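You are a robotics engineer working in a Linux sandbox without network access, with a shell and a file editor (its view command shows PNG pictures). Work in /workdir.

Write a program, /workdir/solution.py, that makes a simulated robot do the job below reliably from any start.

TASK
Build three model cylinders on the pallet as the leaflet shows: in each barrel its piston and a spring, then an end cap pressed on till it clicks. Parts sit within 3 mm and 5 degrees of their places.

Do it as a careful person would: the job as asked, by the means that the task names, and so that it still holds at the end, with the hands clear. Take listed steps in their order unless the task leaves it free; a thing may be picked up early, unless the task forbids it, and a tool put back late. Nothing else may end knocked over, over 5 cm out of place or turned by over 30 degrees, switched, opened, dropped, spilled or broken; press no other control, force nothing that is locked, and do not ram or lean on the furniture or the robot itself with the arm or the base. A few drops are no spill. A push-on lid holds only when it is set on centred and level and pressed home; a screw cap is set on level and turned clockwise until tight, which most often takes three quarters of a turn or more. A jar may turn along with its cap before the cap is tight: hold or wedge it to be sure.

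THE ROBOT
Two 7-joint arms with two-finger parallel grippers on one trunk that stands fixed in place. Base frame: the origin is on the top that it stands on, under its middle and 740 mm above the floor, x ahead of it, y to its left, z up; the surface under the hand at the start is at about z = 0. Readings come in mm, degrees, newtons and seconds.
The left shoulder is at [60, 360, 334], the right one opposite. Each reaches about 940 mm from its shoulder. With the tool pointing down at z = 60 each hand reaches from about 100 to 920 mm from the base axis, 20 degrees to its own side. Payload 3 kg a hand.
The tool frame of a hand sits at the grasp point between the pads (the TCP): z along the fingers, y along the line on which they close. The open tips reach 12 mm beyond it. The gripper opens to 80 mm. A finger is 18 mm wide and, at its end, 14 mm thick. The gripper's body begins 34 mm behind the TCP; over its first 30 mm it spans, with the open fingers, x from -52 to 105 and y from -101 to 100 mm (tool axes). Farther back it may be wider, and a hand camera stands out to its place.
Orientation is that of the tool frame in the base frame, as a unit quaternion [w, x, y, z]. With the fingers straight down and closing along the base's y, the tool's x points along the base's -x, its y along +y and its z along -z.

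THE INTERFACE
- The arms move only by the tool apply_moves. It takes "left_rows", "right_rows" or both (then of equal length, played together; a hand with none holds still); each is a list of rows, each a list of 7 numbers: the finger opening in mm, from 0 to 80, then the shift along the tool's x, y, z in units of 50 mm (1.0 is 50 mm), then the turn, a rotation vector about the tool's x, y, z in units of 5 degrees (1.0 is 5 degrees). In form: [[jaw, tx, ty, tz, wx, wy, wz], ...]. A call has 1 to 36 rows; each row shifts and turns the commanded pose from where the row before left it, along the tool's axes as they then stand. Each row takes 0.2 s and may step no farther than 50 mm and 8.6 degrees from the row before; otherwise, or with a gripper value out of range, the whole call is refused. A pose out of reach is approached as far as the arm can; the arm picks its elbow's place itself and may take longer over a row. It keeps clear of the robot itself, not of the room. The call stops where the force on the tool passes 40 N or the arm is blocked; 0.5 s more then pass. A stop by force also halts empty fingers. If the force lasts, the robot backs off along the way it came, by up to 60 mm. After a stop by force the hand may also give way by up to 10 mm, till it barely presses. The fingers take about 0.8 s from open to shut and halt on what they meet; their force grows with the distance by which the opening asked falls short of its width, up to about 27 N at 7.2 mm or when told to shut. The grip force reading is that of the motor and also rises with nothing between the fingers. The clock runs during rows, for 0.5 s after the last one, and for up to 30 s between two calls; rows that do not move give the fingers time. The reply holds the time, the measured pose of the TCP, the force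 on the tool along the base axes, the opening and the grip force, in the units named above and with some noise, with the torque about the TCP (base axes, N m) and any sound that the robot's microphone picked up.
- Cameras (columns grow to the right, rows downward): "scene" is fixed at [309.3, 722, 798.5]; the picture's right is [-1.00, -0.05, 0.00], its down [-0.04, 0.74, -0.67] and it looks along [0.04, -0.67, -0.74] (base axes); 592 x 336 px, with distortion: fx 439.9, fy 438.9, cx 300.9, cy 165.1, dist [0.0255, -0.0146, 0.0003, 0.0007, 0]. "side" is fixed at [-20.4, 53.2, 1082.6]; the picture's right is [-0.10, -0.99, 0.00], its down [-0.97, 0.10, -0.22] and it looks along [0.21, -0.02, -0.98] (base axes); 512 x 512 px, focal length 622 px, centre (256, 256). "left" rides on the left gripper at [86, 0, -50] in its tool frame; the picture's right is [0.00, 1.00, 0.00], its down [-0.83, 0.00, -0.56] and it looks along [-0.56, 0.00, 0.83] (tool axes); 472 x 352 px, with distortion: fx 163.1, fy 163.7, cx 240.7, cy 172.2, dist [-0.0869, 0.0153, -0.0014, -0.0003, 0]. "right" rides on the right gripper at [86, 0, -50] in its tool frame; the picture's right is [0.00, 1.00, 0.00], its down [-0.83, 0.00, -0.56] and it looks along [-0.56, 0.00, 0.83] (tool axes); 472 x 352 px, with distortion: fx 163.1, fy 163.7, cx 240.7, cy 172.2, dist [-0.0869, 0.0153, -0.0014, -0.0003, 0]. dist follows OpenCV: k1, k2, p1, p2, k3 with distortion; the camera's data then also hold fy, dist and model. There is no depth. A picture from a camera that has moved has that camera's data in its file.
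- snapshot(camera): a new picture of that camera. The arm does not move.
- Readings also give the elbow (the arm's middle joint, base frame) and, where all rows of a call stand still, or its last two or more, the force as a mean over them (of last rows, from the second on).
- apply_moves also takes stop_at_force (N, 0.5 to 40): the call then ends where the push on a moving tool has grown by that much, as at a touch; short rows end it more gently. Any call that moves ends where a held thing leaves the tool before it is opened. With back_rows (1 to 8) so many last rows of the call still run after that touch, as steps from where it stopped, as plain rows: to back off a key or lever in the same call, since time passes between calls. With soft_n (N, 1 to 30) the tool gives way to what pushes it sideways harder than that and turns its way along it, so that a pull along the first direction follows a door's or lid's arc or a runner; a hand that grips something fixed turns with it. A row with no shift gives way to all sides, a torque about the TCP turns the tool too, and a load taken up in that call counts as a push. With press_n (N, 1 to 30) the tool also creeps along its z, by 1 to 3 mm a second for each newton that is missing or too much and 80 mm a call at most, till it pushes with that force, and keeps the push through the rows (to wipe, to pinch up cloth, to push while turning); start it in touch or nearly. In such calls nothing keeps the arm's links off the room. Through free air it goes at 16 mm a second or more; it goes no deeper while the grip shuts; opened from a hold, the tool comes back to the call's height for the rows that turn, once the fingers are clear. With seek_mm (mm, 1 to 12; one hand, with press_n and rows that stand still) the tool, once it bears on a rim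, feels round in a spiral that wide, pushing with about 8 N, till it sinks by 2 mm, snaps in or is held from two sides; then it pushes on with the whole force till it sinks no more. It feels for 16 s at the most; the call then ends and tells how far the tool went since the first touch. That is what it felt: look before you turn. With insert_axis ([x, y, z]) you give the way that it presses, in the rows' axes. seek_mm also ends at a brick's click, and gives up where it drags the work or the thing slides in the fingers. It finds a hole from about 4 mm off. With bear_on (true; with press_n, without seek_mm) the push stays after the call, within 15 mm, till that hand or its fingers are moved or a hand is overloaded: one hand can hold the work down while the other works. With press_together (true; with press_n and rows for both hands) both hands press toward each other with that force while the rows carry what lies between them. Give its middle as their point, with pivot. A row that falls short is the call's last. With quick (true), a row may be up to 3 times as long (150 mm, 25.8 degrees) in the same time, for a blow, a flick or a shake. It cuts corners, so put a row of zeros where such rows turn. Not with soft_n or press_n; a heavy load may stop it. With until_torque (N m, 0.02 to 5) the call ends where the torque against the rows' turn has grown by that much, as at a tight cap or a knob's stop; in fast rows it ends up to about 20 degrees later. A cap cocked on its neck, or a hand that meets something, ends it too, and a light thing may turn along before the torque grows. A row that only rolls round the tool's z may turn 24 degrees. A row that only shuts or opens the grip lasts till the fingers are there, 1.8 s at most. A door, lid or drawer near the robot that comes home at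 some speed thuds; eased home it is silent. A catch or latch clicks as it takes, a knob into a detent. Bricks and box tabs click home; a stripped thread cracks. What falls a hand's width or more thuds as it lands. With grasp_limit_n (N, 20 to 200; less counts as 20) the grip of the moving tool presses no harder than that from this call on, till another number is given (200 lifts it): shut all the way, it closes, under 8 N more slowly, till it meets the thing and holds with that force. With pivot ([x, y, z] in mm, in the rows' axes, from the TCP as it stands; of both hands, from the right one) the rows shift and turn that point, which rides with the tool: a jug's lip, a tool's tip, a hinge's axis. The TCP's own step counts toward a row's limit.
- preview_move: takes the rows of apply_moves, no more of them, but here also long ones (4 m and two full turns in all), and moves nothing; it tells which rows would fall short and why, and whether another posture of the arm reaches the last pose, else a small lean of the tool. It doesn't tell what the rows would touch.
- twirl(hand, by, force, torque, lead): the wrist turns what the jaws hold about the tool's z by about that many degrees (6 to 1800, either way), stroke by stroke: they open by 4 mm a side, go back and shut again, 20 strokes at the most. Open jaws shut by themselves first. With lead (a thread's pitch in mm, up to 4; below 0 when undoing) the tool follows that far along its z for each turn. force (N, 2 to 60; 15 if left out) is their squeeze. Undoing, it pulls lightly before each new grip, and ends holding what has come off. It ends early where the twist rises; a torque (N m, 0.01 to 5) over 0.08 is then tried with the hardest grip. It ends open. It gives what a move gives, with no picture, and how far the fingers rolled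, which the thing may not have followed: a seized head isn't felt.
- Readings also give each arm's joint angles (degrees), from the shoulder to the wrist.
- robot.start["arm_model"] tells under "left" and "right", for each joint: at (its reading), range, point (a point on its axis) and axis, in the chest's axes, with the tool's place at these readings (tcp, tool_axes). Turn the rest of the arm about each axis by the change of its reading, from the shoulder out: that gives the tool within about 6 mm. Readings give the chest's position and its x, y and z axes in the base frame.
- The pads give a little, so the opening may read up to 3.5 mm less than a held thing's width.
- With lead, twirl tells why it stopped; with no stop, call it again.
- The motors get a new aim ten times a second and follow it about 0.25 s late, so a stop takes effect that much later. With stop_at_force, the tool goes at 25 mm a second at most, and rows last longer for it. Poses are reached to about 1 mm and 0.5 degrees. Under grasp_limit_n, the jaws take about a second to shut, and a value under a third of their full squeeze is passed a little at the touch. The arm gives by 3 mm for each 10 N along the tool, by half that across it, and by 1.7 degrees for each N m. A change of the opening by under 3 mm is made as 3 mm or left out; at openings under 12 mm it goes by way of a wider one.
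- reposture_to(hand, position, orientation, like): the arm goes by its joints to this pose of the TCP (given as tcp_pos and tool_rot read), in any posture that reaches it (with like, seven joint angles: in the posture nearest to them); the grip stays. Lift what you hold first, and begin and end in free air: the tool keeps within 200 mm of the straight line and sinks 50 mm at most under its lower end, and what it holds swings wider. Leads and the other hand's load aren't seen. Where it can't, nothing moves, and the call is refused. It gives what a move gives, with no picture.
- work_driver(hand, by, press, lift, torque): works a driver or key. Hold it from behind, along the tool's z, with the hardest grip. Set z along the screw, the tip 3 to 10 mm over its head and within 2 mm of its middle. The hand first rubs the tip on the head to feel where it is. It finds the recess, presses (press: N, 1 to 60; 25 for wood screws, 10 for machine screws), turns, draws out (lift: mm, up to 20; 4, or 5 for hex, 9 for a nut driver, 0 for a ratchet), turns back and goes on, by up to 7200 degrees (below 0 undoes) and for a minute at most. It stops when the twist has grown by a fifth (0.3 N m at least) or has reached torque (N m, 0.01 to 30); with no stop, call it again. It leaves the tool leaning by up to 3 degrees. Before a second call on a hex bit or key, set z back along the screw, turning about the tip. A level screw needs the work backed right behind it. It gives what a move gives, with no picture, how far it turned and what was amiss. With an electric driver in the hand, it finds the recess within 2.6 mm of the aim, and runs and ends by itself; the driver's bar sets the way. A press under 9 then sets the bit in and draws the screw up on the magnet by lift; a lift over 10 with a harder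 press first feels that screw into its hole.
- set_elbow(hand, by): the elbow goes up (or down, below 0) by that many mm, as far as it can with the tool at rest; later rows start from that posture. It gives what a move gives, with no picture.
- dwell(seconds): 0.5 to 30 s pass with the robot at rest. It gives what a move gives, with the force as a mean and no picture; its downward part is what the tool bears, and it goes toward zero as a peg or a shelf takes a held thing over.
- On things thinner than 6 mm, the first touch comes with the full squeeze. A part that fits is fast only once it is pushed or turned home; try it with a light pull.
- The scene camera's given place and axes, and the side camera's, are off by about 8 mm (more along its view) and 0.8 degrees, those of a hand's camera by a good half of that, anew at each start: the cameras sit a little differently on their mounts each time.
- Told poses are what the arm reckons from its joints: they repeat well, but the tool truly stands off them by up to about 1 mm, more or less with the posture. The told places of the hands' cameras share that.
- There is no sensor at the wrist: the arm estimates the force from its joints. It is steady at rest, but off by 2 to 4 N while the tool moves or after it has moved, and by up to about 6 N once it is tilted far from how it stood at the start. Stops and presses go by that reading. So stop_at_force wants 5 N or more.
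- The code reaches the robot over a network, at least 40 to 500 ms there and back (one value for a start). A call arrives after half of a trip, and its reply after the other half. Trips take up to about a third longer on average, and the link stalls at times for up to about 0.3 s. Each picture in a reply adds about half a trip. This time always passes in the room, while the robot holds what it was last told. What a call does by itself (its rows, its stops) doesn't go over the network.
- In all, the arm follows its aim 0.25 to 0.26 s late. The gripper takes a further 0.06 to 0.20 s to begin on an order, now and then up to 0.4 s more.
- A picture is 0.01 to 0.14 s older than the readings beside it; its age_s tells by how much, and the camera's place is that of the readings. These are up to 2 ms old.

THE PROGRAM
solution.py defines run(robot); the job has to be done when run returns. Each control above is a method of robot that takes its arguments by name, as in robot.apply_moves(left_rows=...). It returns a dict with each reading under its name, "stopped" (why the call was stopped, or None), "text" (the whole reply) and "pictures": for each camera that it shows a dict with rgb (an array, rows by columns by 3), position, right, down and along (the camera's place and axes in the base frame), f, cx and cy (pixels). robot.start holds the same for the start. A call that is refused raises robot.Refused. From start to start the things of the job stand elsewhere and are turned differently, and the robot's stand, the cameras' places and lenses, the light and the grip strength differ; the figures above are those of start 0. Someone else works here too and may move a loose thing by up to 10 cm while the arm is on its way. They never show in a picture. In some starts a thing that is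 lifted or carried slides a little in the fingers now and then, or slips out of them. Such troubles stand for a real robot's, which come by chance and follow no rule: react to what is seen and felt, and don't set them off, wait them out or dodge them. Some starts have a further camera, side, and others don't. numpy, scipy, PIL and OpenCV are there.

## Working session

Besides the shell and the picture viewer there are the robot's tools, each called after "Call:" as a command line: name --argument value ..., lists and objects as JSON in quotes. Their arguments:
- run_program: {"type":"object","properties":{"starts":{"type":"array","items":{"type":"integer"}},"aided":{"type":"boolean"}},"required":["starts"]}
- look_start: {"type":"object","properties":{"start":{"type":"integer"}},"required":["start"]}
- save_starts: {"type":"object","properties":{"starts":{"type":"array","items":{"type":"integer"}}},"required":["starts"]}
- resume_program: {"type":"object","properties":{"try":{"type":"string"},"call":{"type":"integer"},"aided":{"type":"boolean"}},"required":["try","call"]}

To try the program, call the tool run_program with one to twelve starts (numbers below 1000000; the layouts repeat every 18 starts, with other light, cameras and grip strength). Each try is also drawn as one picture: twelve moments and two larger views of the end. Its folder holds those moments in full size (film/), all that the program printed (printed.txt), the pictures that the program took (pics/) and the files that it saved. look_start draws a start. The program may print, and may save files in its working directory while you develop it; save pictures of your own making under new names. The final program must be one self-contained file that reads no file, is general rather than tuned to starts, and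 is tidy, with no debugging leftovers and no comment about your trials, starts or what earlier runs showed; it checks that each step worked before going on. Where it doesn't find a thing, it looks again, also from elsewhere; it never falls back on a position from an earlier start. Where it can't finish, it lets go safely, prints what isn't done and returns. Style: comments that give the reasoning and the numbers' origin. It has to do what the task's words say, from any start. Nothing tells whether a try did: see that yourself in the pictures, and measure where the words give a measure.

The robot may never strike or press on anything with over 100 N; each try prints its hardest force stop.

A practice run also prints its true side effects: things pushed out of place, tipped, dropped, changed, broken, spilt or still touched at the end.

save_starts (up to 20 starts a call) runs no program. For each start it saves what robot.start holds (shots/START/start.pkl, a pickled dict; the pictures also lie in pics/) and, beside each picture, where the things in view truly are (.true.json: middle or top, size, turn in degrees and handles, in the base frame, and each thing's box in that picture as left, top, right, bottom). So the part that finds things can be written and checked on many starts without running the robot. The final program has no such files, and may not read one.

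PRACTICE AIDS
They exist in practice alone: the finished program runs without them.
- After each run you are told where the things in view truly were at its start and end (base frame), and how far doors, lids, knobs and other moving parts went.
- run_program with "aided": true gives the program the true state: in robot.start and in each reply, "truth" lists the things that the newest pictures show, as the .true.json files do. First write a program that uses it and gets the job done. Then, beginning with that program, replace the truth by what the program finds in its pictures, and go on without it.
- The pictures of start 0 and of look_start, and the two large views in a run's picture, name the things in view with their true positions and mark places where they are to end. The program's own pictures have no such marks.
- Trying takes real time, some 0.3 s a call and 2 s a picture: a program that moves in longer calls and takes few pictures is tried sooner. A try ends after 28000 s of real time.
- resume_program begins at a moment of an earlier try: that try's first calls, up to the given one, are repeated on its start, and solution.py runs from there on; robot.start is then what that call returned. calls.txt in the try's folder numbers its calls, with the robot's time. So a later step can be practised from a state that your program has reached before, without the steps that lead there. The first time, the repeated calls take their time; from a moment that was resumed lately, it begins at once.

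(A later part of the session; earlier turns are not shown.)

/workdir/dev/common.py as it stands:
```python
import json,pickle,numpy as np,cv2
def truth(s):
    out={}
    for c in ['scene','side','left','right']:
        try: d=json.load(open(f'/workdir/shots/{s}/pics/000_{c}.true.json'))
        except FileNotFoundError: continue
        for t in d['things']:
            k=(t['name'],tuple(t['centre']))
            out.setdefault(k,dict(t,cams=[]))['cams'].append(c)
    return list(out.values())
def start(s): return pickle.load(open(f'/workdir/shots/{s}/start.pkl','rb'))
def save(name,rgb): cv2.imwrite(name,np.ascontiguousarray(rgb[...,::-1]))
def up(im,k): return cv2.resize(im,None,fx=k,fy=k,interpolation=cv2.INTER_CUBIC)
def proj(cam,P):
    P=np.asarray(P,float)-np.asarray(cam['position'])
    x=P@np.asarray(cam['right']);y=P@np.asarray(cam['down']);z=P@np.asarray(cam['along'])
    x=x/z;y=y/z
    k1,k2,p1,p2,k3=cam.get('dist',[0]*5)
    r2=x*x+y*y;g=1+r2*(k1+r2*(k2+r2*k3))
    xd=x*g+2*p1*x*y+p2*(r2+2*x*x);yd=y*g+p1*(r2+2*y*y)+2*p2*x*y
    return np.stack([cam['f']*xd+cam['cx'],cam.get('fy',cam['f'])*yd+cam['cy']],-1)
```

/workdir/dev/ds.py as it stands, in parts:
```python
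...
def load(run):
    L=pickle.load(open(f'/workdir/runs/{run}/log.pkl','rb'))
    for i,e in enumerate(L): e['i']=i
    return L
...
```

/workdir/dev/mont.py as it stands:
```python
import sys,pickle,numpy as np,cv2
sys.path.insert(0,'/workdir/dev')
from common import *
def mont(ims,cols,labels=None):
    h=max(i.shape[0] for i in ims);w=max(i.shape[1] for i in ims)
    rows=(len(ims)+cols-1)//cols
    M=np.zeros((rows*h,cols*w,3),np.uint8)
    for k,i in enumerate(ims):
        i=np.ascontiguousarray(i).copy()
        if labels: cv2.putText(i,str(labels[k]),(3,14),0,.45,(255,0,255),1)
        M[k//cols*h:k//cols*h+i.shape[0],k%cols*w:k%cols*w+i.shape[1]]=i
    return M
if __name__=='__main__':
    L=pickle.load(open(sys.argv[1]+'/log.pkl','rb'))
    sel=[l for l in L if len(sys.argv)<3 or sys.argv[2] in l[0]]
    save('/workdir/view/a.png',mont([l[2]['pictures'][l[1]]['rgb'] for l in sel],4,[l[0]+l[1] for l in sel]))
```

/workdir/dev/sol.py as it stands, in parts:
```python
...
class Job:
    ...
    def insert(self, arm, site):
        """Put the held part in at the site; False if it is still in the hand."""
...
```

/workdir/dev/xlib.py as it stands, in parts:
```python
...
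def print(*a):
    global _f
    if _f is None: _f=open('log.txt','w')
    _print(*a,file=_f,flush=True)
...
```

```bash
cd /workdir && cat dev/ds.py; cat src/90_log.py; cat dev/R dev/L; ls dev; ls runs/028_start73/pics | head -5; cat runs/028_start73/pics/$(ls runs/028_start73/pics | grep json | sed -n 20p)
```

```text
import sys,pickle,numpy as np,cv2
sys.path.insert(0,'/workdir/dev')
from common import *
from mont import mont
def load(run):
    L=pickle.load(open(f'/workdir/runs/{run}/log.pkl','rb'))
    for i,e in enumerate(L): e['i']=i
    return L
def rgb(e):
    r=e['pic']['rgb']
    return r if r.ndim==3 else cv2.imdecode(r,1)[...,::-1].copy()
def pic(e): return dict(e['pic'],rgb=rgb(e))
if __name__=='__main__':
    L=load(sys.argv[1]);sel=sys.argv[2]
    if sel[0].isdigit():
        idx=[]
        for s in sel.split(','):
            a=s.split('-');idx+=list(range(int(a[0]),int(a[-1])+1))
        S=[L[i] for i in idx]
    else: S=[e for e in L if sel in e['tag']]
    k=float(sys.argv[4]) if len(sys.argv)>4 else 1
    save('/workdir/view/a.png',mont([up(rgb(e),k) for e in S[:16]],int(sys.argv[3]) if len(sys.argv)>3 else 4,[f"{e['i']} {e['tag']} {e['arm'][0]}" for e in S]))
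class FakeArm:
    def __init__(s,name): s.name=name;s.lens_fix=np.zeros(6);s.side=1 if name=='left' else -1
    def read(s,w): return s.width
def views(L,S,arms=None,sel=lambda e:True):
    arms=arms or {n:FakeArm(n) for n in('left','right')};out=[]
    for e in L:
        if not sel(e): continue
        a=arms[e['arm']];a.pos=e['pos'];a.rot=e['rot'];a.width=e['width']
        v=S.View(pic(e),a);v.e=e;v.truth=e['truth'];out.append(v)
    return out,arms
RUNS=[f'012_start{i}' for i in(1,2,3,4,5,6,7,8,9,10,11,13)]
np.set_printoptions(suppress=True,precision=2,linewidth=200)
def thing(L,name): return [t for e in L for t in e['truth'] if name in t['name']][0]
def draw(v,strokes,k=3,box=None,col=(255,0,255),im=None):
    if im is None: im=up(np.clip(v.rgb,0,255).astype(np.uint8),k)
    for p in v.project(strokes[:,0]):
        c=tuple(((p+.5)*k-.5).round().astype(int).tolist());cv2.circle(im,c,1 if k>2 else 0,col if v.shows(p[None])[0] else (0,255,255),-1)
    return im
NAMES = {'red cylinder barrel': 'red barrel', 'black cylinder barrel': 'black barrel', 'silver cylinder barrel': 'silver barrel', 'brass rod piston': 'brass piston', 'nylon rod piston': 'nylon piston', 'return spring': 'spring', 'cylinder end cap': 'cap'}
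def true_parts(S,truth):
    out=[]
    for t in truth:
        if t['name'] in NAMES:
            p=S.Part(NAMES[t['name']],np.zeros(3));p.foot=np.array(t['centre'],float);p.foot[2]=t['foot_top_z'][0];p.t=t
            if not any(np.linalg.norm(p.foot-q.foot)<3 and p.kind==q.kind for q in out): out.append(p)
    return out
def prepared(S,r,sel=lambda e:True):
    FIX=pickle.load(open('/workdir/dev/fix.pkl','rb'))
    L=load(r);arms={n:FakeArm(n) for n in('left','right')}
    for n,a in arms.items(): a.lens_fix=FIX[r][n][0];a.pallet=S.Frame(*FIX[r][n][1])
    return L,arms
# ---- practice only: logging
import pickle, sys, time, traceback
np.set_printoptions(suppress=True, precision=1, linewidth=200)
LOG = []; _F = []; NCALL = [0]; TRUTH = [None]
NAMES = {'red cylinder barrel': 'red barrel', 'black cylinder barrel': 'black barrel', 'silver cylinder barrel': 'silver barrel', 'brass rod piston': 'brass piston', 'nylon rod piston': 'nylon piston', 'return spring': 'spring', 'cylinder end cap': 'cap'}
def note(*a):
    if not _F: _F.append(open('log.txt', 'w'))
    print(f'[{NCALL[0]}]', *[round(float(x), 2) if isinstance(x, float) else x for x in a], file=_F[0], flush=True)
def nearest(part, truth):
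    T = [t for t in truth or [] if NAMES.get(t['name']) == part.kind]
    if not T: return 'no truth'
    t = min(T, key=lambda t: np.linalg.norm(part.middle - t['centre']))
    return f"err {part.middle - t['centre']} tilt {t['tilt']}"
class Spy:
    def __init__(s, robot): s._r = robot; s.start = robot.start; s.Refused = robot.Refused; s.truth = robot.start.get('truth')
    def __getattr__(s, name):
        f = getattr(s._r, name)
        def call(**kw):
            try: r = f(**kw)
            except s.Refused as e: note('EVENT refused', name, e); raise
            NCALL[0] += 1
            if NCALL[0] > 2200: raise RuntimeError('call cap')
            if name == 'snapshot': s.truth = TRUTH[0] = r.get('truth')
            if name == 'preview_move':
                if 'fall short' in r['text']: note('  preview', r['text'][:150])
            elif name != 'snapshot':
                h = kw.get('hand') or ('left' if 'left_rows' in kw else 'right')
                heard = [l for l in r['text'].split('\n') if l.startswith('heard')]
                note('  ', name[:5], h[0], len(kw.get(h + '_rows', [])), r[h + '_tcp_pos'], 'F', r[h + '_force'], 'w', r[h + '_grip_width'], 'q', [int(q) for q in r[h + '_joint angles']], 't', r['time'], (r['stopped'] or '')[:110], heard or '')
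                if heard and 'snap' not in heard[0] or r['stopped'] and 'as much as was asked' not in r['stopped']: note('EVENT', (r['stopped'] or '')[:90], heard)
                if name == 'reposture_to': note('EVENT reposture')
            return r
        return call
_vinit = View.__init__
def vinit(v, picture, arm):
    _vinit(v, picture, arm); v.truth = arm.robot.truth
    f = sys._getframe(2); tag = f.f_code.co_name
    if tag in ('pictures', '<listcomp>'): tag = f.f_back.f_code.co_name
    pic = dict(picture); pic['rgb'] = cv2.imencode('.png', np.ascontiguousarray(pic['rgb'][..., ::-1]))[1]
    held = arm.held and (arm.held.kind, arm.held.foot, arm.held.axis)
    part = f.f_locals.get('part'); site = f.f_locals.get('site')
    LOG.append(dict(tag=tag, call=NCALL[0], arm=arm.name, pic=pic, pos=arm.pos, rot=arm.rot, width=arm.read('grip_width'), truth=v.truth, held=held, fix=arm.lens_fix.copy(),
                    part=part and (part.kind, part.foot.copy(), part.axis.copy()), site=site and (site.offset, [(p.kind, p.foot.copy()) for p in site.parts])))
    v.index = len(LOG) - 1
    note('   look', v.index, tag)
View.__init__ = vinit
def wrap(owner, name, before=None, after=None):
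    f = owner[name] if isinstance(owner, dict) else getattr(owner, name)
    static = not isinstance(owner, dict) and isinstance(owner.__dict__[name], staticmethod)
    def g(*a):
        if before: before(*a)
        r = f(*a)
        if after: after(r, *a)
        return r
    if isinstance(owner, dict): owner[name] = g
    else: setattr(owner, name, staticmethod(g) if static else g)
G = globals()
def searched(r, j):
    truth = [t for e in LOG[-40:] for t in e['truth'] or []]
    errs = [(round(float(min([np.linalg.norm(p.middle - t['centre']) for t in truth if NAMES.get(t['name']) == p.kind], default=99)), 1), p.kind) for p in j.room.loose]
    note('STEP found', len(j.room.loose), 'view', len(LOG), 'worst', sorted(errs)[-1:], 'missing', dict(j.unfound), 'strays', [(p.kind, p.middle, p.axis) for p in j.room.loose if not p.standing or p.lowest > 5])
wrap(Job, 'search', before=lambda j: note('STEP search from view', len(LOG)), after=searched)
wrap(G, 'recognise', after=lambda r, v, g, room, c: note('STEP examine', g.kind, g.middle, g.axis, 'views', v and v[0].index, len(v), '->', *((r.middle, r.axis, float(close_merit(v, r)), nearest(r, [t for w in v for t in w.truth or []])) if r else ('refuted', nearest(g, [t for w in v for t in w.truth or []])))))
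wrap(G, 'fit_camera', after=lambda r, v, p: note('STEP camera', len(v), r[0], r[1].origin, 'share', float(r[2])))
wrap(G, 'find_leaflet', after=lambda r, v: note('STEP leaflet', r and (r.origin, round(float(r.yaw), 1))))
wrap(G, 'sight_part', after=lambda r, v, p: note(*(('  sight', p.kind, r.foot, 'moved', r.foot - p.foot, nearest(r, v[-1].truth)) if r else ('EVENT unseen', p.kind, p.middle, nearest(p, v[-1].truth)))))
def held_after(r, v, h):
    note('EVENT slid' if abs(r.foot[2] - h.foot[2]) > 1 or r.axis @ h.axis < 0.999 else '  held', h.kind, r.foot - h.foot, r.axis, nearest(r.moved(v.tool_rot, v.tool_pos), v.truth))
wrap(G, 'sight_held', after=held_after)
wrap(G, 'shows_seated', after=lambda r, v, p: note('STEP seated' if r else 'EVENT not seated', p.kind, float(seated_score(v, p)), nearest(p, v.truth)))
wrap(Job, 'pick', before=lambda j, a, p, pose: note('STEP pick', p.kind, p.middle, p.axis if not p.standing else '', a.name, int(pose.yaw), pose.pitch))
wrap(Job, 'put_down', before=lambda j, a, s: note('STEP put_down', a.held.kind, float(a.upright_pitch)))
wrap(Job, 'release', before=lambda j, a, s: note('STEP release pitch', float(a.pose.pitch), a.pos) if a.pos[2] < 60 else 0)
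wrap(Job, 'lower', after=lambda r, a, s, e: note('  lowered' if r else 'EVENT missed', s.kind, a.carried().foot))
def cap_note(r, j, a, s, p):
    T = LOG[-1]['truth'] or []; pal = [t['centre'] for t in T if 'pallet' in t['name']]
    c = pal and np.array(pal[0][:2]) + s.offset
    note('STEP cap off', np.round(r[1][:2], 2).tolist(), 'true', len(pal) and [(t['name'][-3:], (t['centre'][:2] - c).tolist()) for t in T if np.linalg.norm(t['centre'][:2] - c) < 6])
wrap(Job, 'sight_cap', after=cap_note)
wrap(Job, 'close', after=lambda r, j, s: note('STEP clicked' if s.clicked else 'EVENT no click'))
wrap(Job, 'seek_dropped', before=lambda j, s: note('EVENT lost', s.wanted))
def recover_note(p):
    if sys.exc_info()[0] not in (None, Lost): note('EVENT hindered', [f'{f.name}:{f.lineno}' for f in traceback.extract_tb(sys.exc_info()[2]) if f.name != 'g'])
    else: note('EVENT recover')
wrap(Pilot, 'recover', before=recover_note)
_run = run
def run(robot):
    t = time.time()
    try: _run(Spy(robot))
    except Exception:
        note('EVENT crash', traceback.format_exc()); print(traceback.format_exc()[-150:])
    finally:
        pickle.dump(LOG, open('log.pkl', 'wb')); note('STEP real', time.time() - t, 'cpu', time.process_time())
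#!/bin/bash
for d in /workdir/runs/$1_*; do echo == $(basename $d); head -5 $d/printed.txt; grep -E 'EVENT|STEP (put_down|real|examine)' $d/log.txt | sed 's/stopped in row/STOP/; s/the commanded pose is now the//' | cut -c1-${2:-170}; echo "snaps at release: $(grep 'heard: snap' $d/log.txt | awk '$4==1' | wc -l)"; done
#!/bin/bash
# L rundir from to [width]
awk -F'[][]' -v a=$2 -v b=$3 '$2>=a && $2<=b' /workdir/runs/$1/log.txt | grep -v " look " | sed 's/stopped in row/STOP/; s/ (left hand)//; s/ (right hand)//; s/the force on the tool changed by as much as was asked.*/touch/; s/ hand would fall short//; s/   apply//; s/, / /g' | cut -c1-${4:-150}
E
L
R
build.py
c1.txt
c2.txt
caps.pkl
common.py
dir.pkl
ds.py
ed.py
final_candidate_1.py
fix.pkl
hard.pkl
mont.py
off.pkl
plan_test.py
post.py
prof.py
q.py
reach.py
reach2.py
slide.pkl
sol.py
spr.pkl
spr2.pkl
t36.py
t_51.py
t_52.py
t_busy.py
t_cal.py
t_cal2.py
t_cal3.py
t_close.py
t_cover.py
t_crop.py
t_dir.py
t_dir2.py
t_dir3.py
t_dir4.py
t_fall.py
t_fall2.py
t_false.py
t_far.py
t_find.py
t_fresh.py
t_fresh2.py
t_hard.py
t_held.py
t_hem.py
t_inv.py
t_inv2.py
t_inv3.py
t_lay.py
t_leaf.py
t_leaf2.py
t_map.py
t_off.py
t_off2.py
t_off3.py
t_over.py
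t_pal.py
t_pock.py
t_rec.py
t_rec2.py
t_rims.py
t_scan.py
t_score.py
t_slide.py
t_smoke.py
t_sp.py
t_sp2.py
t_sp3.py
t_sp4.py
t_spots.py
t_tight.py
t_top.py
t_top2.py
t_top3.py
v0.py
xlib.py
000_left.json
000_left.png
000_right.json
000_right.png
000_scene.json
{"position": [237.4, 92.6, 213.1], "right": [0.9644, 0.2644, 0.0007], "down": [0.263, -0.9593, 0.1036], "along": [0.0281, -0.0998, -0.9946], "f": 163.1, "cx": 240.7, "cy": 172.2, "fy": 163.7, "dist": [-0.0869, 0.0153, -0.0014, -0.0003, 0], "model": "radial", "age_s": 0.033}
```

```bash
cd /workdir && cat dev/mont.py; cat > dev/pp.py <<'EOF'
# montage of the program's own pictures: pp.py run idx,idx cols scale
import sys,glob,json,numpy as np,cv2
sys.path.insert(0,'/workdir/dev')
from common import *
from mont import mont
run,sel=sys.argv[1:3];cols=int(sys.argv[3]) if len(sys.argv)>3 else 3;k=float(sys.argv[4]) if len(sys.argv)>4 else 1
F=sorted(glob.glob(f'/workdir/runs/{run}/pics/*.png'));S=[]
for s in sel.split(','):
    a=s.split('-');S+=[f for f in F if int(a[0])<=int(f.split('/')[-1].split('_')[0])<=int(a[-1])]
L=[]
for f in S:
    j=json.load(open(f[:-3]+'json'));L.append(f.split('/')[-1][:-4]+' '+str([int(x) for x in j['position']]))
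save('/workdir/view/a.png',mont([up(cv2.imread(f)[...,::-1].copy(),k) for f in S],cols,L));print(L)
EOF
python3 dev/pp.py 028_start73 422-471 4 0.8
```

```text
import sys,pickle,numpy as np,cv2
sys.path.insert(0,'/workdir/dev')
from common import *
def mont(ims,cols,labels=None):
    h=max(i.shape[0] for i in ims);w=max(i.shape[1] for i in ims)
    rows=(len(ims)+cols-1)//cols
    M=np.zeros((rows*h,cols*w,3),np.uint8)
    for k,i in enumerate(ims):
        i=np.ascontiguousarray(i).copy()
        if labels: cv2.putText(i,str(labels[k]),(3,14),0,.45,(255,0,255),1)
        M[k//cols*h:k//cols*h+i.shape[0],k%cols*w:k%cols*w+i.shape[1]]=i
    return M
if __name__=='__main__':
    L=pickle.load(open(sys.argv[1]+'/log.pkl','rb'))
    sel=[l for l in L if len(sys.argv)<3 or sys.argv[2] in l[0]]
    save('/workdir/view/a.png',mont([l[2]['pictures'][l[1]]['rgb'] for l in sel],4,[l[0]+l[1] for l in sel]))
['422_left [275, 503, 145]', '425_left [216, 480, 109]', '427_left [211, 479, 89]', '434_left [211, 27, 221]', '437_left [157, 78, 191]', '443_left [211, 25, 185]', '453_left [211, -160, 113]', '456_left [208, -171, 65]', '468_left [386, 419, 289]', '471_left [290, 440, 290]']
```

View /workdir/view/a.png

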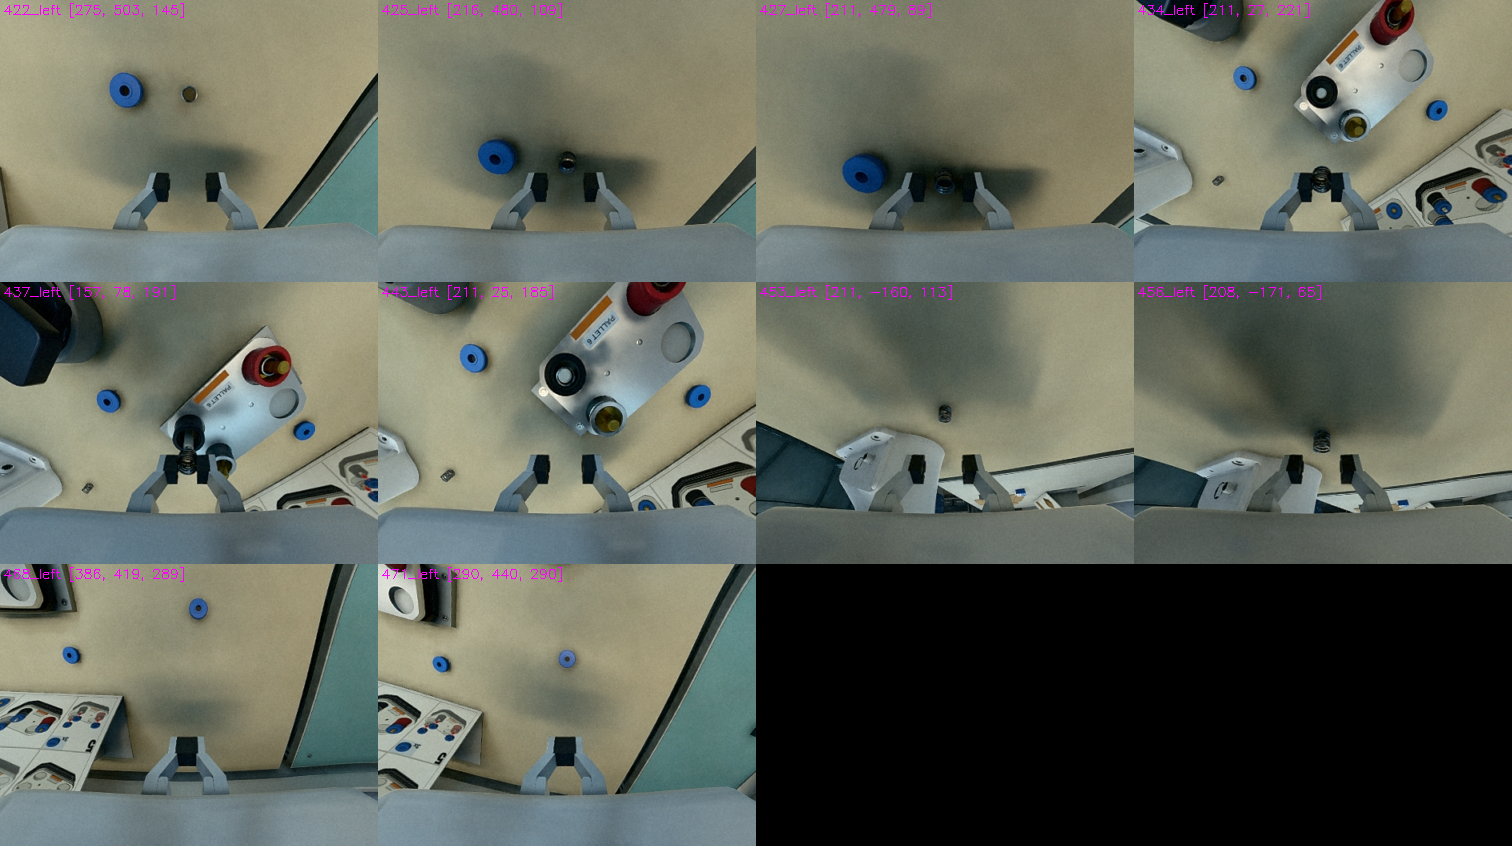

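```bash
cd /workdir && python3 dev/pp.py 028_start73 481-490,512-521,537-543,569-577 4 0.8
```

```text
['481_left [385, 220, 290]', '484_left [384, 19, 290]', '487_left [220, 48, 289]', '490_left [230, 59, 290]', '512_right [384, -220, 290]', '515_right [385, -18, 291]', '518_right [219, -50, 290]', '521_right [229, -59, 291]', '537_right [299, -131, 291]', '540_right [229, -199, 291]', '543_right [169, 0, 290]', '569_left [170, -1, 289]', '574_left [270, 27, 165]', '577_left [268, 25, 194]']
```

View /workdir/view/a.png

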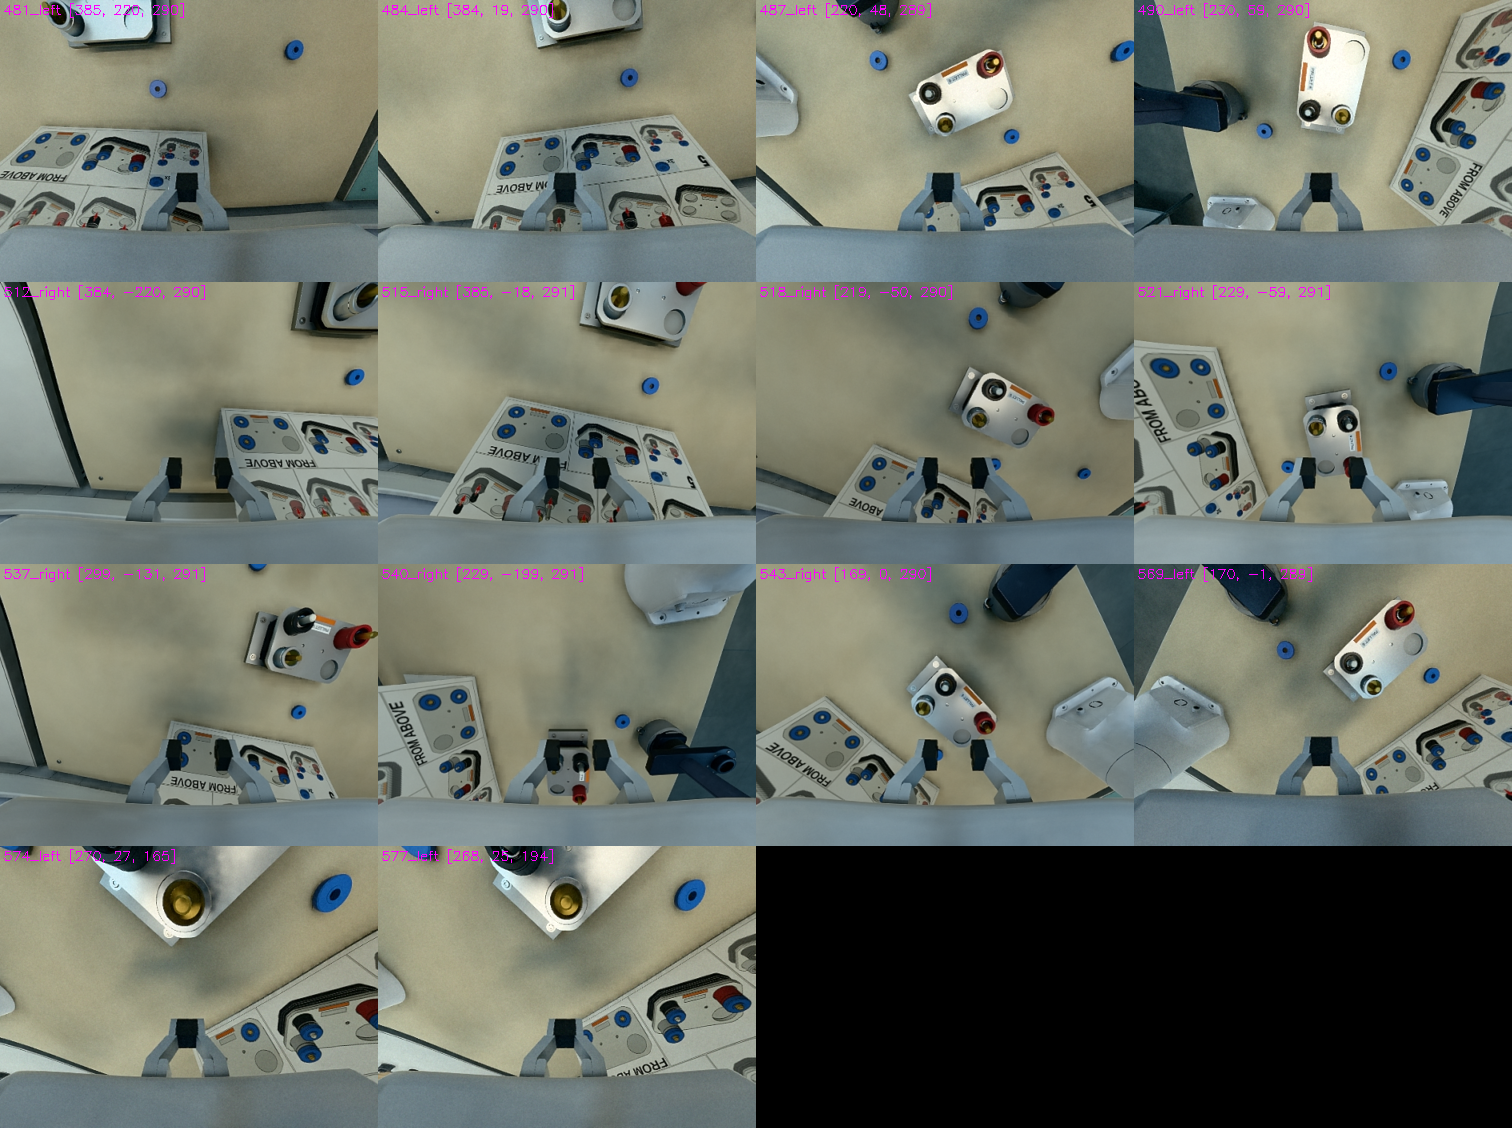

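```bash
cd /workdir && awk '{printf "%s:%s:%s ", $1,$2,substr($4,1,4)} NR%14==0{print ""}' runs/028_start78/calls.txt | sed -n 17,36p; for f in runs/028_start78/pics/*.json; do python3 - "$f" <<'EOF'
import sys,json
j=json.load(open(sys.argv[1]));n=sys.argv[1].split('/')[-1][:-5]
if 250<int(n[:3])<520: print(n[:5],[int(x) for x in j['position']],end='; ')
EOF
done
```

```text
225:280.8:prev 226:282.9:appl 227:283.0:snap 228:283.1:prev 229:286.1:appl 230:286.1:snap 231:286.3:prev 232:289.2:appl 233:289.3:snap 234:289.4:prev 235:292.4:appl 236:292.4:snap 237:292.6:prev 238:296.3:appl 
239:298.9:appl 240:301.2:appl 241:301.3:prev 242:304.3:appl 243:304.4:snap 244:304.5:prev 245:305.7:appl 246:305.8:snap 247:305.9:prev 248:308.9:appl 249:308.9:snap 250:309.1:prev 251:312.8:appl 252:312.9:snap 
253:313.0:prev 254:315.2:appl 255:315.2:snap 256:315.4:prev 257:318.4:appl 258:318.4:snap 259:318.5:prev 260:321.5:appl 261:321.5:snap 262:321.7:prev 263:324.6:appl 264:324.7:snap 265:334.5:prev 266:338.3:appl 
267:340.6:appl 268:342.9:appl 269:356.9:prev 270:357.7:appl 271:360.0:appl 272:362.5:appl 273:362.6:prev 274:363.6:prev 275:369.7:appl 276:369.8:snap 277:370.0:prev 278:371.5:appl 279:371.6:snap 280:373.8:appl 
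281:373.9:snap 282:374.9:appl 283:376.1:appl 284:376.3:prev 285:376.5:prev 286:379.4:appl 287:379.5:snap 288:379.7:prev 289:381.2:appl 290:381.2:snap 291:382.5:appl 292:383.9:appl 293:388.1:appl 294:389.0:appl 
295:390.2:appl 296:390.3:prev 297:391.4:appl 298:391.5:snap 299:392.2:prev 300:396.8:appl 301:399.1:appl 302:401.5:appl 303:401.6:prev 304:401.7:prev 305:407.0:appl 306:407.0:snap 307:407.2:prev 308:408.8:appl 
309:408.8:snap 310:411.1:appl 311:411.1:snap 312:412.2:appl 313:413.4:appl 314:413.5:prev 315:413.6:prev 316:415.0:appl 317:415.1:snap 318:415.2:prev 319:416.6:appl 320:416.7:snap 321:417.9:appl 322:419.3:appl 
323:423.8:appl 324:424.9:appl 325:426.3:appl 326:426.6:prev 327:427.8:appl 328:427.8:snap 329:440.6:prev 330:440.7:prev 331:440.8:prev 332:440.9:prev 333:441.0:prev 334:446.6:prev 335:446.7:prev 336:446.8:prev 
337:446.8:prev 338:446.9:prev 339:465.8:prev 340:470.5:appl 341:473.0:appl 342:475.4:appl 343:476.9:appl 344:477.0:prev 345:477.8:appl 346:508.5:appl 347:508.6:prev 348:509.4:appl 349:540.1:appl 350:540.2:prev 
351:541.0:appl 352:571.8:appl 353:571.9:prev 354:572.6:appl 355:572.7:prev 356:575.7:appl 357:575.7:snap 358:575.8:prev 359:577.0:appl 360:577.0:snap 361:577.2:prev 362:580.1:appl 363:580.2:snap 364:580.3:prev 
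365:584.1:appl 366:584.2:snap 367:584.3:prev 368:586.5:appl 369:586.5:snap 370:586.6:prev 371:589.6:appl 372:589.7:snap 373:589.8:prev 374:592.7:appl 375:592.8:snap 376:592.9:prev 377:595.9:appl 378:596.0:snap 
379:596.1:prev 380:599.9:appl 381:602.1:appl 382:604.5:appl 383:604.6:prev 384:607.5:appl 385:607.6:snap 386:607.7:prev 387:609.6:appl 388:609.7:snap 389:609.8:prev 390:612.8:appl 391:612.8:snap 392:613.0:prev 
393:617.5:appl 394:617.5:snap 395:617.6:prev 396:619.8:appl 397:619.9:snap 398:620.0:prev 399:623.0:appl 400:623.0:snap 401:623.2:prev 402:626.1:appl 403:626.2:snap 404:626.3:prev 405:629.3:appl 406:629.3:snap 
407:660.3:appl 408:660.4:prev 409:664.2:appl 410:664.2:prev 411:667.2:appl 412:667.3:snap 413:667.4:prev 414:668.5:appl 415:668.6:snap 416:668.7:prev 417:671.7:appl 418:671.8:snap 419:671.9:prev 420:675.6:appl 
421:675.7:snap 422:675.8:prev 423:678.0:appl 424:678.1:snap 425:678.2:prev 426:681.2:appl 427:681.2:snap 428:681.4:prev 429:684.3:appl 430:684.4:snap 431:684.5:prev 432:687.5:appl 433:687.5:snap 434:687.6:prev 
435:691.4:appl 436:693.9:appl 437:696.4:appl 438:696.5:prev 439:699.5:appl 440:699.6:snap 441:699.7:prev 442:701.0:appl 443:701.0:snap 444:701.2:prev 445:704.2:appl 446:704.2:snap 447:704.3:prev 448:708.1:appl 
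449:708.2:snap 450:708.3:prev 451:710.5:appl 452:710.5:snap 453:710.6:prev 454:713.6:appl 455:713.7:snap 456:713.8:prev 457:716.8:appl 458:716.8:snap 459:717.0:prev 460:719.9:appl 461:720.0:snap 462:750.0:prev 
463:750.2:prev 464:754.1:appl 465:754.2:snap 466:754.4:prev 467:755.9:appl 468:756.0:snap 469:758.0:appl 470:758.1:snap 471:759.3:appl 472:760.5:appl 473:760.7:prev 474:760.8:prev 475:763.9:appl 476:764.0:snap 
477:764.2:prev 478:765.5:appl 479:765.6:snap 480:766.9:appl 481:768.3:appl 482:769.9:appl 483:771.4:appl 484:774.7:appl 485:775.7:appl 486:776.9:appl 487:776.9:prev 488:778.1:appl 489:778.2:snap 490:779.1:prev 
491:783.6:appl 492:786.0:appl 493:788.4:appl 494:788.5:prev 495:788.6:prev 496:794.1:appl 497:794.2:snap 498:794.3:prev 499:795.9:appl 500:796.0:snap 501:798.0:appl 502:798.1:snap 503:799.4:appl 504:800.5:appl 
252_l [259, 519, 290]; 255_l [258, 229, 288]; 259_l [385, 221, 290]; 262_l [384, 18, 290]; 265_l [220, 50, 289]; 268_l [229, 60, 289]; 276_r [385, -419, 291]; 279_r [290, -439, 291]; 282_r [260, -519, 291]; 286_r [259, -228, 291]; 289_r [385, -219, 290]; 292_r [384, -19, 292]; 295_r [220, -50, 291]; 298_r [230, -58, 291]; 312_r [345, 236, 198]; 315_r [282, 181, 114]; 317_r [282, 182, 93]; 324_r [209, 34, 201]; 327_r [150, -28, 182]; 335_r [211, 34, 166]; 344_l [317, -152, 123]; 347_l [234, -122, 115]; 349_l [235, -122, 93]; 355_l [209, -74, 200]; 358_l [145, -13, 181]; 367_l [208, -74, 164]; 401_r [385, -419, 291]; 404_r [289, -439, 290]; 407_r [260, -519, 291]; 410_r [259, -230, 292]; 413_r [384, -219, 290]; 416_r [385, -19, 291]; 419_r [220, -49, 292]; 422_r [230, -60, 291]; 430_l [384, 420, 290]; 433_l [291, 439, 291]; 436_l [259, 519, 289]; 439_l [258, 229, 289]; 442_l [385, 220, 290]; 445_l [384, 19, 289]; 448_l [220, 49, 290]; 451_l [229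, 59, 290]; 458_l [384, 419, 289]; 461_l [289, 439, 290]; 464_l [260, 520, 291]; 467_l [257, 229, 289]; 470_l [384, 220, 289]; 473_l [385, 19, 289]; 476_l [219, 49, 289]; 479_l [230, 59, 290]; 487_r [384, -420, 291]; 490_r [290, -439, 291]; 493_r [260, -519, 291]; 496_r [261, -229, 291]; 499_r [385, -219, 291]; 502_r [384, -20, 292]; 505_r [220, -49, 291]; 508_r [229, -59, 291]; 513_r [286, 296, 126]; 516_r [234, 231, 87]; 518_r [232, 231, 67]; 
```

```bash
cd /workdir && awk '{printf "%s:%s:%s ", $1,$2,substr($4,1,4)} NR%14==0{print ""}' runs/028_start78/calls.txt | sed -n '9,16p;37,46p'; echo; for f in runs/028_start78/pics/*.json; do python3 - "$f" <<'EOF'
import sys,json
j=json.load(open(sys.argv[1]));n=sys.argv[1].split('/')[-1][:-5]
if 135<int(n[:3])<252 or int(n[:3])>518: print(n[:5],[int(x) for x in j['position']],end='; ')
EOF
done; python3 dev/pp.py 028_start78 225-243,265-268,295-298 4 0.8
```

```text
113:136.8:snap 114:136.9:prev 115:139.1:appl 116:139.1:snap 117:139.2:prev 118:142.2:appl 119:142.2:snap 120:142.3:prev 121:145.3:appl 122:145.4:snap 123:145.5:prev 124:148.4:appl 125:148.5:snap 126:171.6:prev 
127:172.6:prev 128:175.8:appl 129:175.8:snap 130:175.9:prev 131:177.1:appl 132:177.2:snap 133:179.6:appl 134:179.7:snap 135:180.8:appl 136:181.9:appl 137:182.2:prev 138:182.3:prev 139:186.2:appl 140:186.3:snap 
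141:186.5:prev 142:187.8:appl 143:187.9:snap 144:190.3:appl 145:191.3:appl 146:192.7:appl 147:192.8:prev 148:194.0:appl 149:194.0:snap 150:194.7:prev 151:199.3:appl 152:201.7:appl 153:204.0:appl 154:204.1:prev 
155:205.7:prev 156:212.0:appl 157:212.1:snap 158:212.2:prev 159:213.4:appl 160:213.5:snap 161:215.9:appl 162:216.0:snap 163:217.8:appl 164:218.9:appl 165:219.1:prev 166:219.4:prev 167:224.9:appl 168:225.0:snap 
169:225.2:prev 170:226.5:appl 171:226.6:snap 172:227.9:appl 173:229.8:appl 174:230.8:appl 175:232.1:appl 176:232.2:prev 177:233.4:appl 178:233.4:snap 179:234.1:prev 180:234.2:prev 181:237.3:appl 182:237.4:snap 
183:237.5:prev 184:239.1:appl 185:239.2:snap 186:241.6:appl 187:241.7:snap 188:243.2:appl 189:244.5:appl 190:244.7:prev 191:244.8:prev 192:248.0:appl 193:248.0:snap 194:248.2:prev 195:249.7:appl 196:249.8:snap 
197:252.2:appl 198:253.8:appl 199:255.0:appl 200:255.2:prev 201:256.4:appl 202:256.4:snap 203:257.6:prev 204:258.8:prev 205:262.3:appl 206:262.4:snap 207:262.5:prev 208:264.1:appl 209:264.2:snap 210:265.5:appl 
211:266.5:set_ 212:266.8:prev 213:266.9:prev 214:267.0:prev 215:267.1:prev 216:267.2:prev 217:273.2:appl 218:273.2:snap 219:273.4:prev 220:276.4:appl 221:276.5:snap 222:276.6:prev 223:280.4:appl 224:280.5:snap 
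505:800.6:prev 506:800.7:prev 507:801.9:appl 508:801.9:snap 509:802.1:prev 510:803.4:appl 511:803.5:snap 512:804.8:appl 513:806.0:appl 514:807.4:appl 515:810.5:appl 516:811.5:appl 517:812.9:appl 518:812.9:prev 
519:814.1:appl 520:814.2:snap 521:815.0:prev 522:815.0:prev 523:818.4:appl 524:818.4:snap 525:818.6:prev 526:820.1:appl 527:820.2:snap 528:822.0:appl 529:822.1:snap 530:823.6:appl 531:824.8:appl 532:824.9:prev 
533:825.0:prev 534:828.2:appl 535:828.3:snap 536:828.5:prev 537:829.8:appl 538:829.9:snap 539:831.1:appl 540:832.6:appl 541:834.0:appl 542:836.9:appl 543:837.9:appl 544:839.0:appl 545:839.1:prev 546:840.5:appl 
547:840.5:snap 548:840.7:prev 549:840.8:prev 550:841.6:appl 551:841.7:snap 552:841.8:prev 553:843.5:appl 554:844.7:appl 555:846.8:appl 556:847.5:appl 557:848.5:appl 558:849.9:appl 559:851.1:set_ 560:851.1:prev 
561:852.3:appl 562:852.4:snap 563:853.0:prev 564:853.7:prev 565:857.9:appl 566:857.9:snap 567:858.0:prev 568:860.8:appl 569:861.0:snap 570:862.8:appl 571:862.9:snap 572:864.6:appl 573:865.8:appl 574:865.9:prev 
575:866.0:prev 576:870.4:appl 577:870.5:snap 578:870.6:prev 579:871.9:appl 580:872.0:snap 581:873.3:appl 582:876.0:appl 583:877.0:appl 584:878.1:appl 585:878.2:prev 586:879.4:appl 587:879.5:snap 588:879.6:prev 
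589:879.7:prev 590:880.6:appl 591:880.7:snap 592:880.9:prev 593:882.2:appl 594:883.6:appl 595:884.9:appl 596:886.1:appl 597:887.6:appl 598:889.4:appl 599:890.9:appl 600:891.9:appl 601:893.2:appl 602:893.3:prev 
603:895.2:appl 604:895.3:snap 605:895.4:prev 606:897.6:appl 607:899.0:appl 608:900.4:appl 609:901.7:appl 610:903.1:appl 611:904.3:appl 612:905.3:appl 613:906.6:appl 614:906.7:prev 615:908.8:appl 616:908.9:snap 
617:909.0:prev 618:914.4:appl 619:916.7:appl 
137_r [385, -220, 291]; 140_r [385, -18, 292]; 144_r [220, -49, 291]; 147_r [230, -60, 291]; 152_r [120, 78, 148]; 155_r [120, 78, 103]; 157_r [122, 78, 77]; 164_r [210, 33, 200]; 167_r [149, -27, 141]; 174_r [211, 34, 165]; 183_l [210, -120, 145]; 187_l [211, -120, 102]; 189_l [211, -120, 77]; 196_l [210, -73, 200]; 199_l [147, -14, 141]; 206_l [208, -74, 165]; 211_l [345, 1, 124]; 214_l [257, 0, 101]; 216_l [257, 0, 76]; 222_l [267, -74, 199]; 225_l [205, -12, 140]; 232_l [266, -73, 164]; 236_l [-26, -112, 163]; 239_l [-26, -109, 114]; 249_l [287, 440, 290]; 524_r [213, 33, 202]; 527_r [148, -29, 172]; 537_r [211, 33, 166]; 546_l [236, -207, 124]; 549_l [177, -138, 86]; 551_l [178, -140, 67]; 557_l [210, -74, 200]; 560_l [146, -13, 173]; 569_l [209, -74, 166]; 573_l [353, -243, 125]; 576_l [287, -190, 82]; 578_l [287, -189, 64]; 584_l [210, 31, 200]; 587_l [148, 92, 170]; 597_l [209, 31, 164]; 601_l [210, 31, 165]; 612_l [209, 32, 164]; 616_l [404, 322, 240]; 619_l [318, 334, 80]; 621_l [318, 336, 64]; 627_l [210, -72, 201]; 630_l [133, -31, 169]; 637_l [209, -74, 165]; 641_l [207, -74, 165]; 655_l [207, -75, 165]; 667_l [207, -73, 165]; ['225_left [205, -12, 140]', '232_left [266, -73, 164]', '236_left [-26, -112, 163]', '239_left [-26, -109, 114]', '265_left [220, 50, 289]', '268_left [229, 60, 289]', '295_right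 [220, -50, 291]', '298_right [230, -58, 291]']
```

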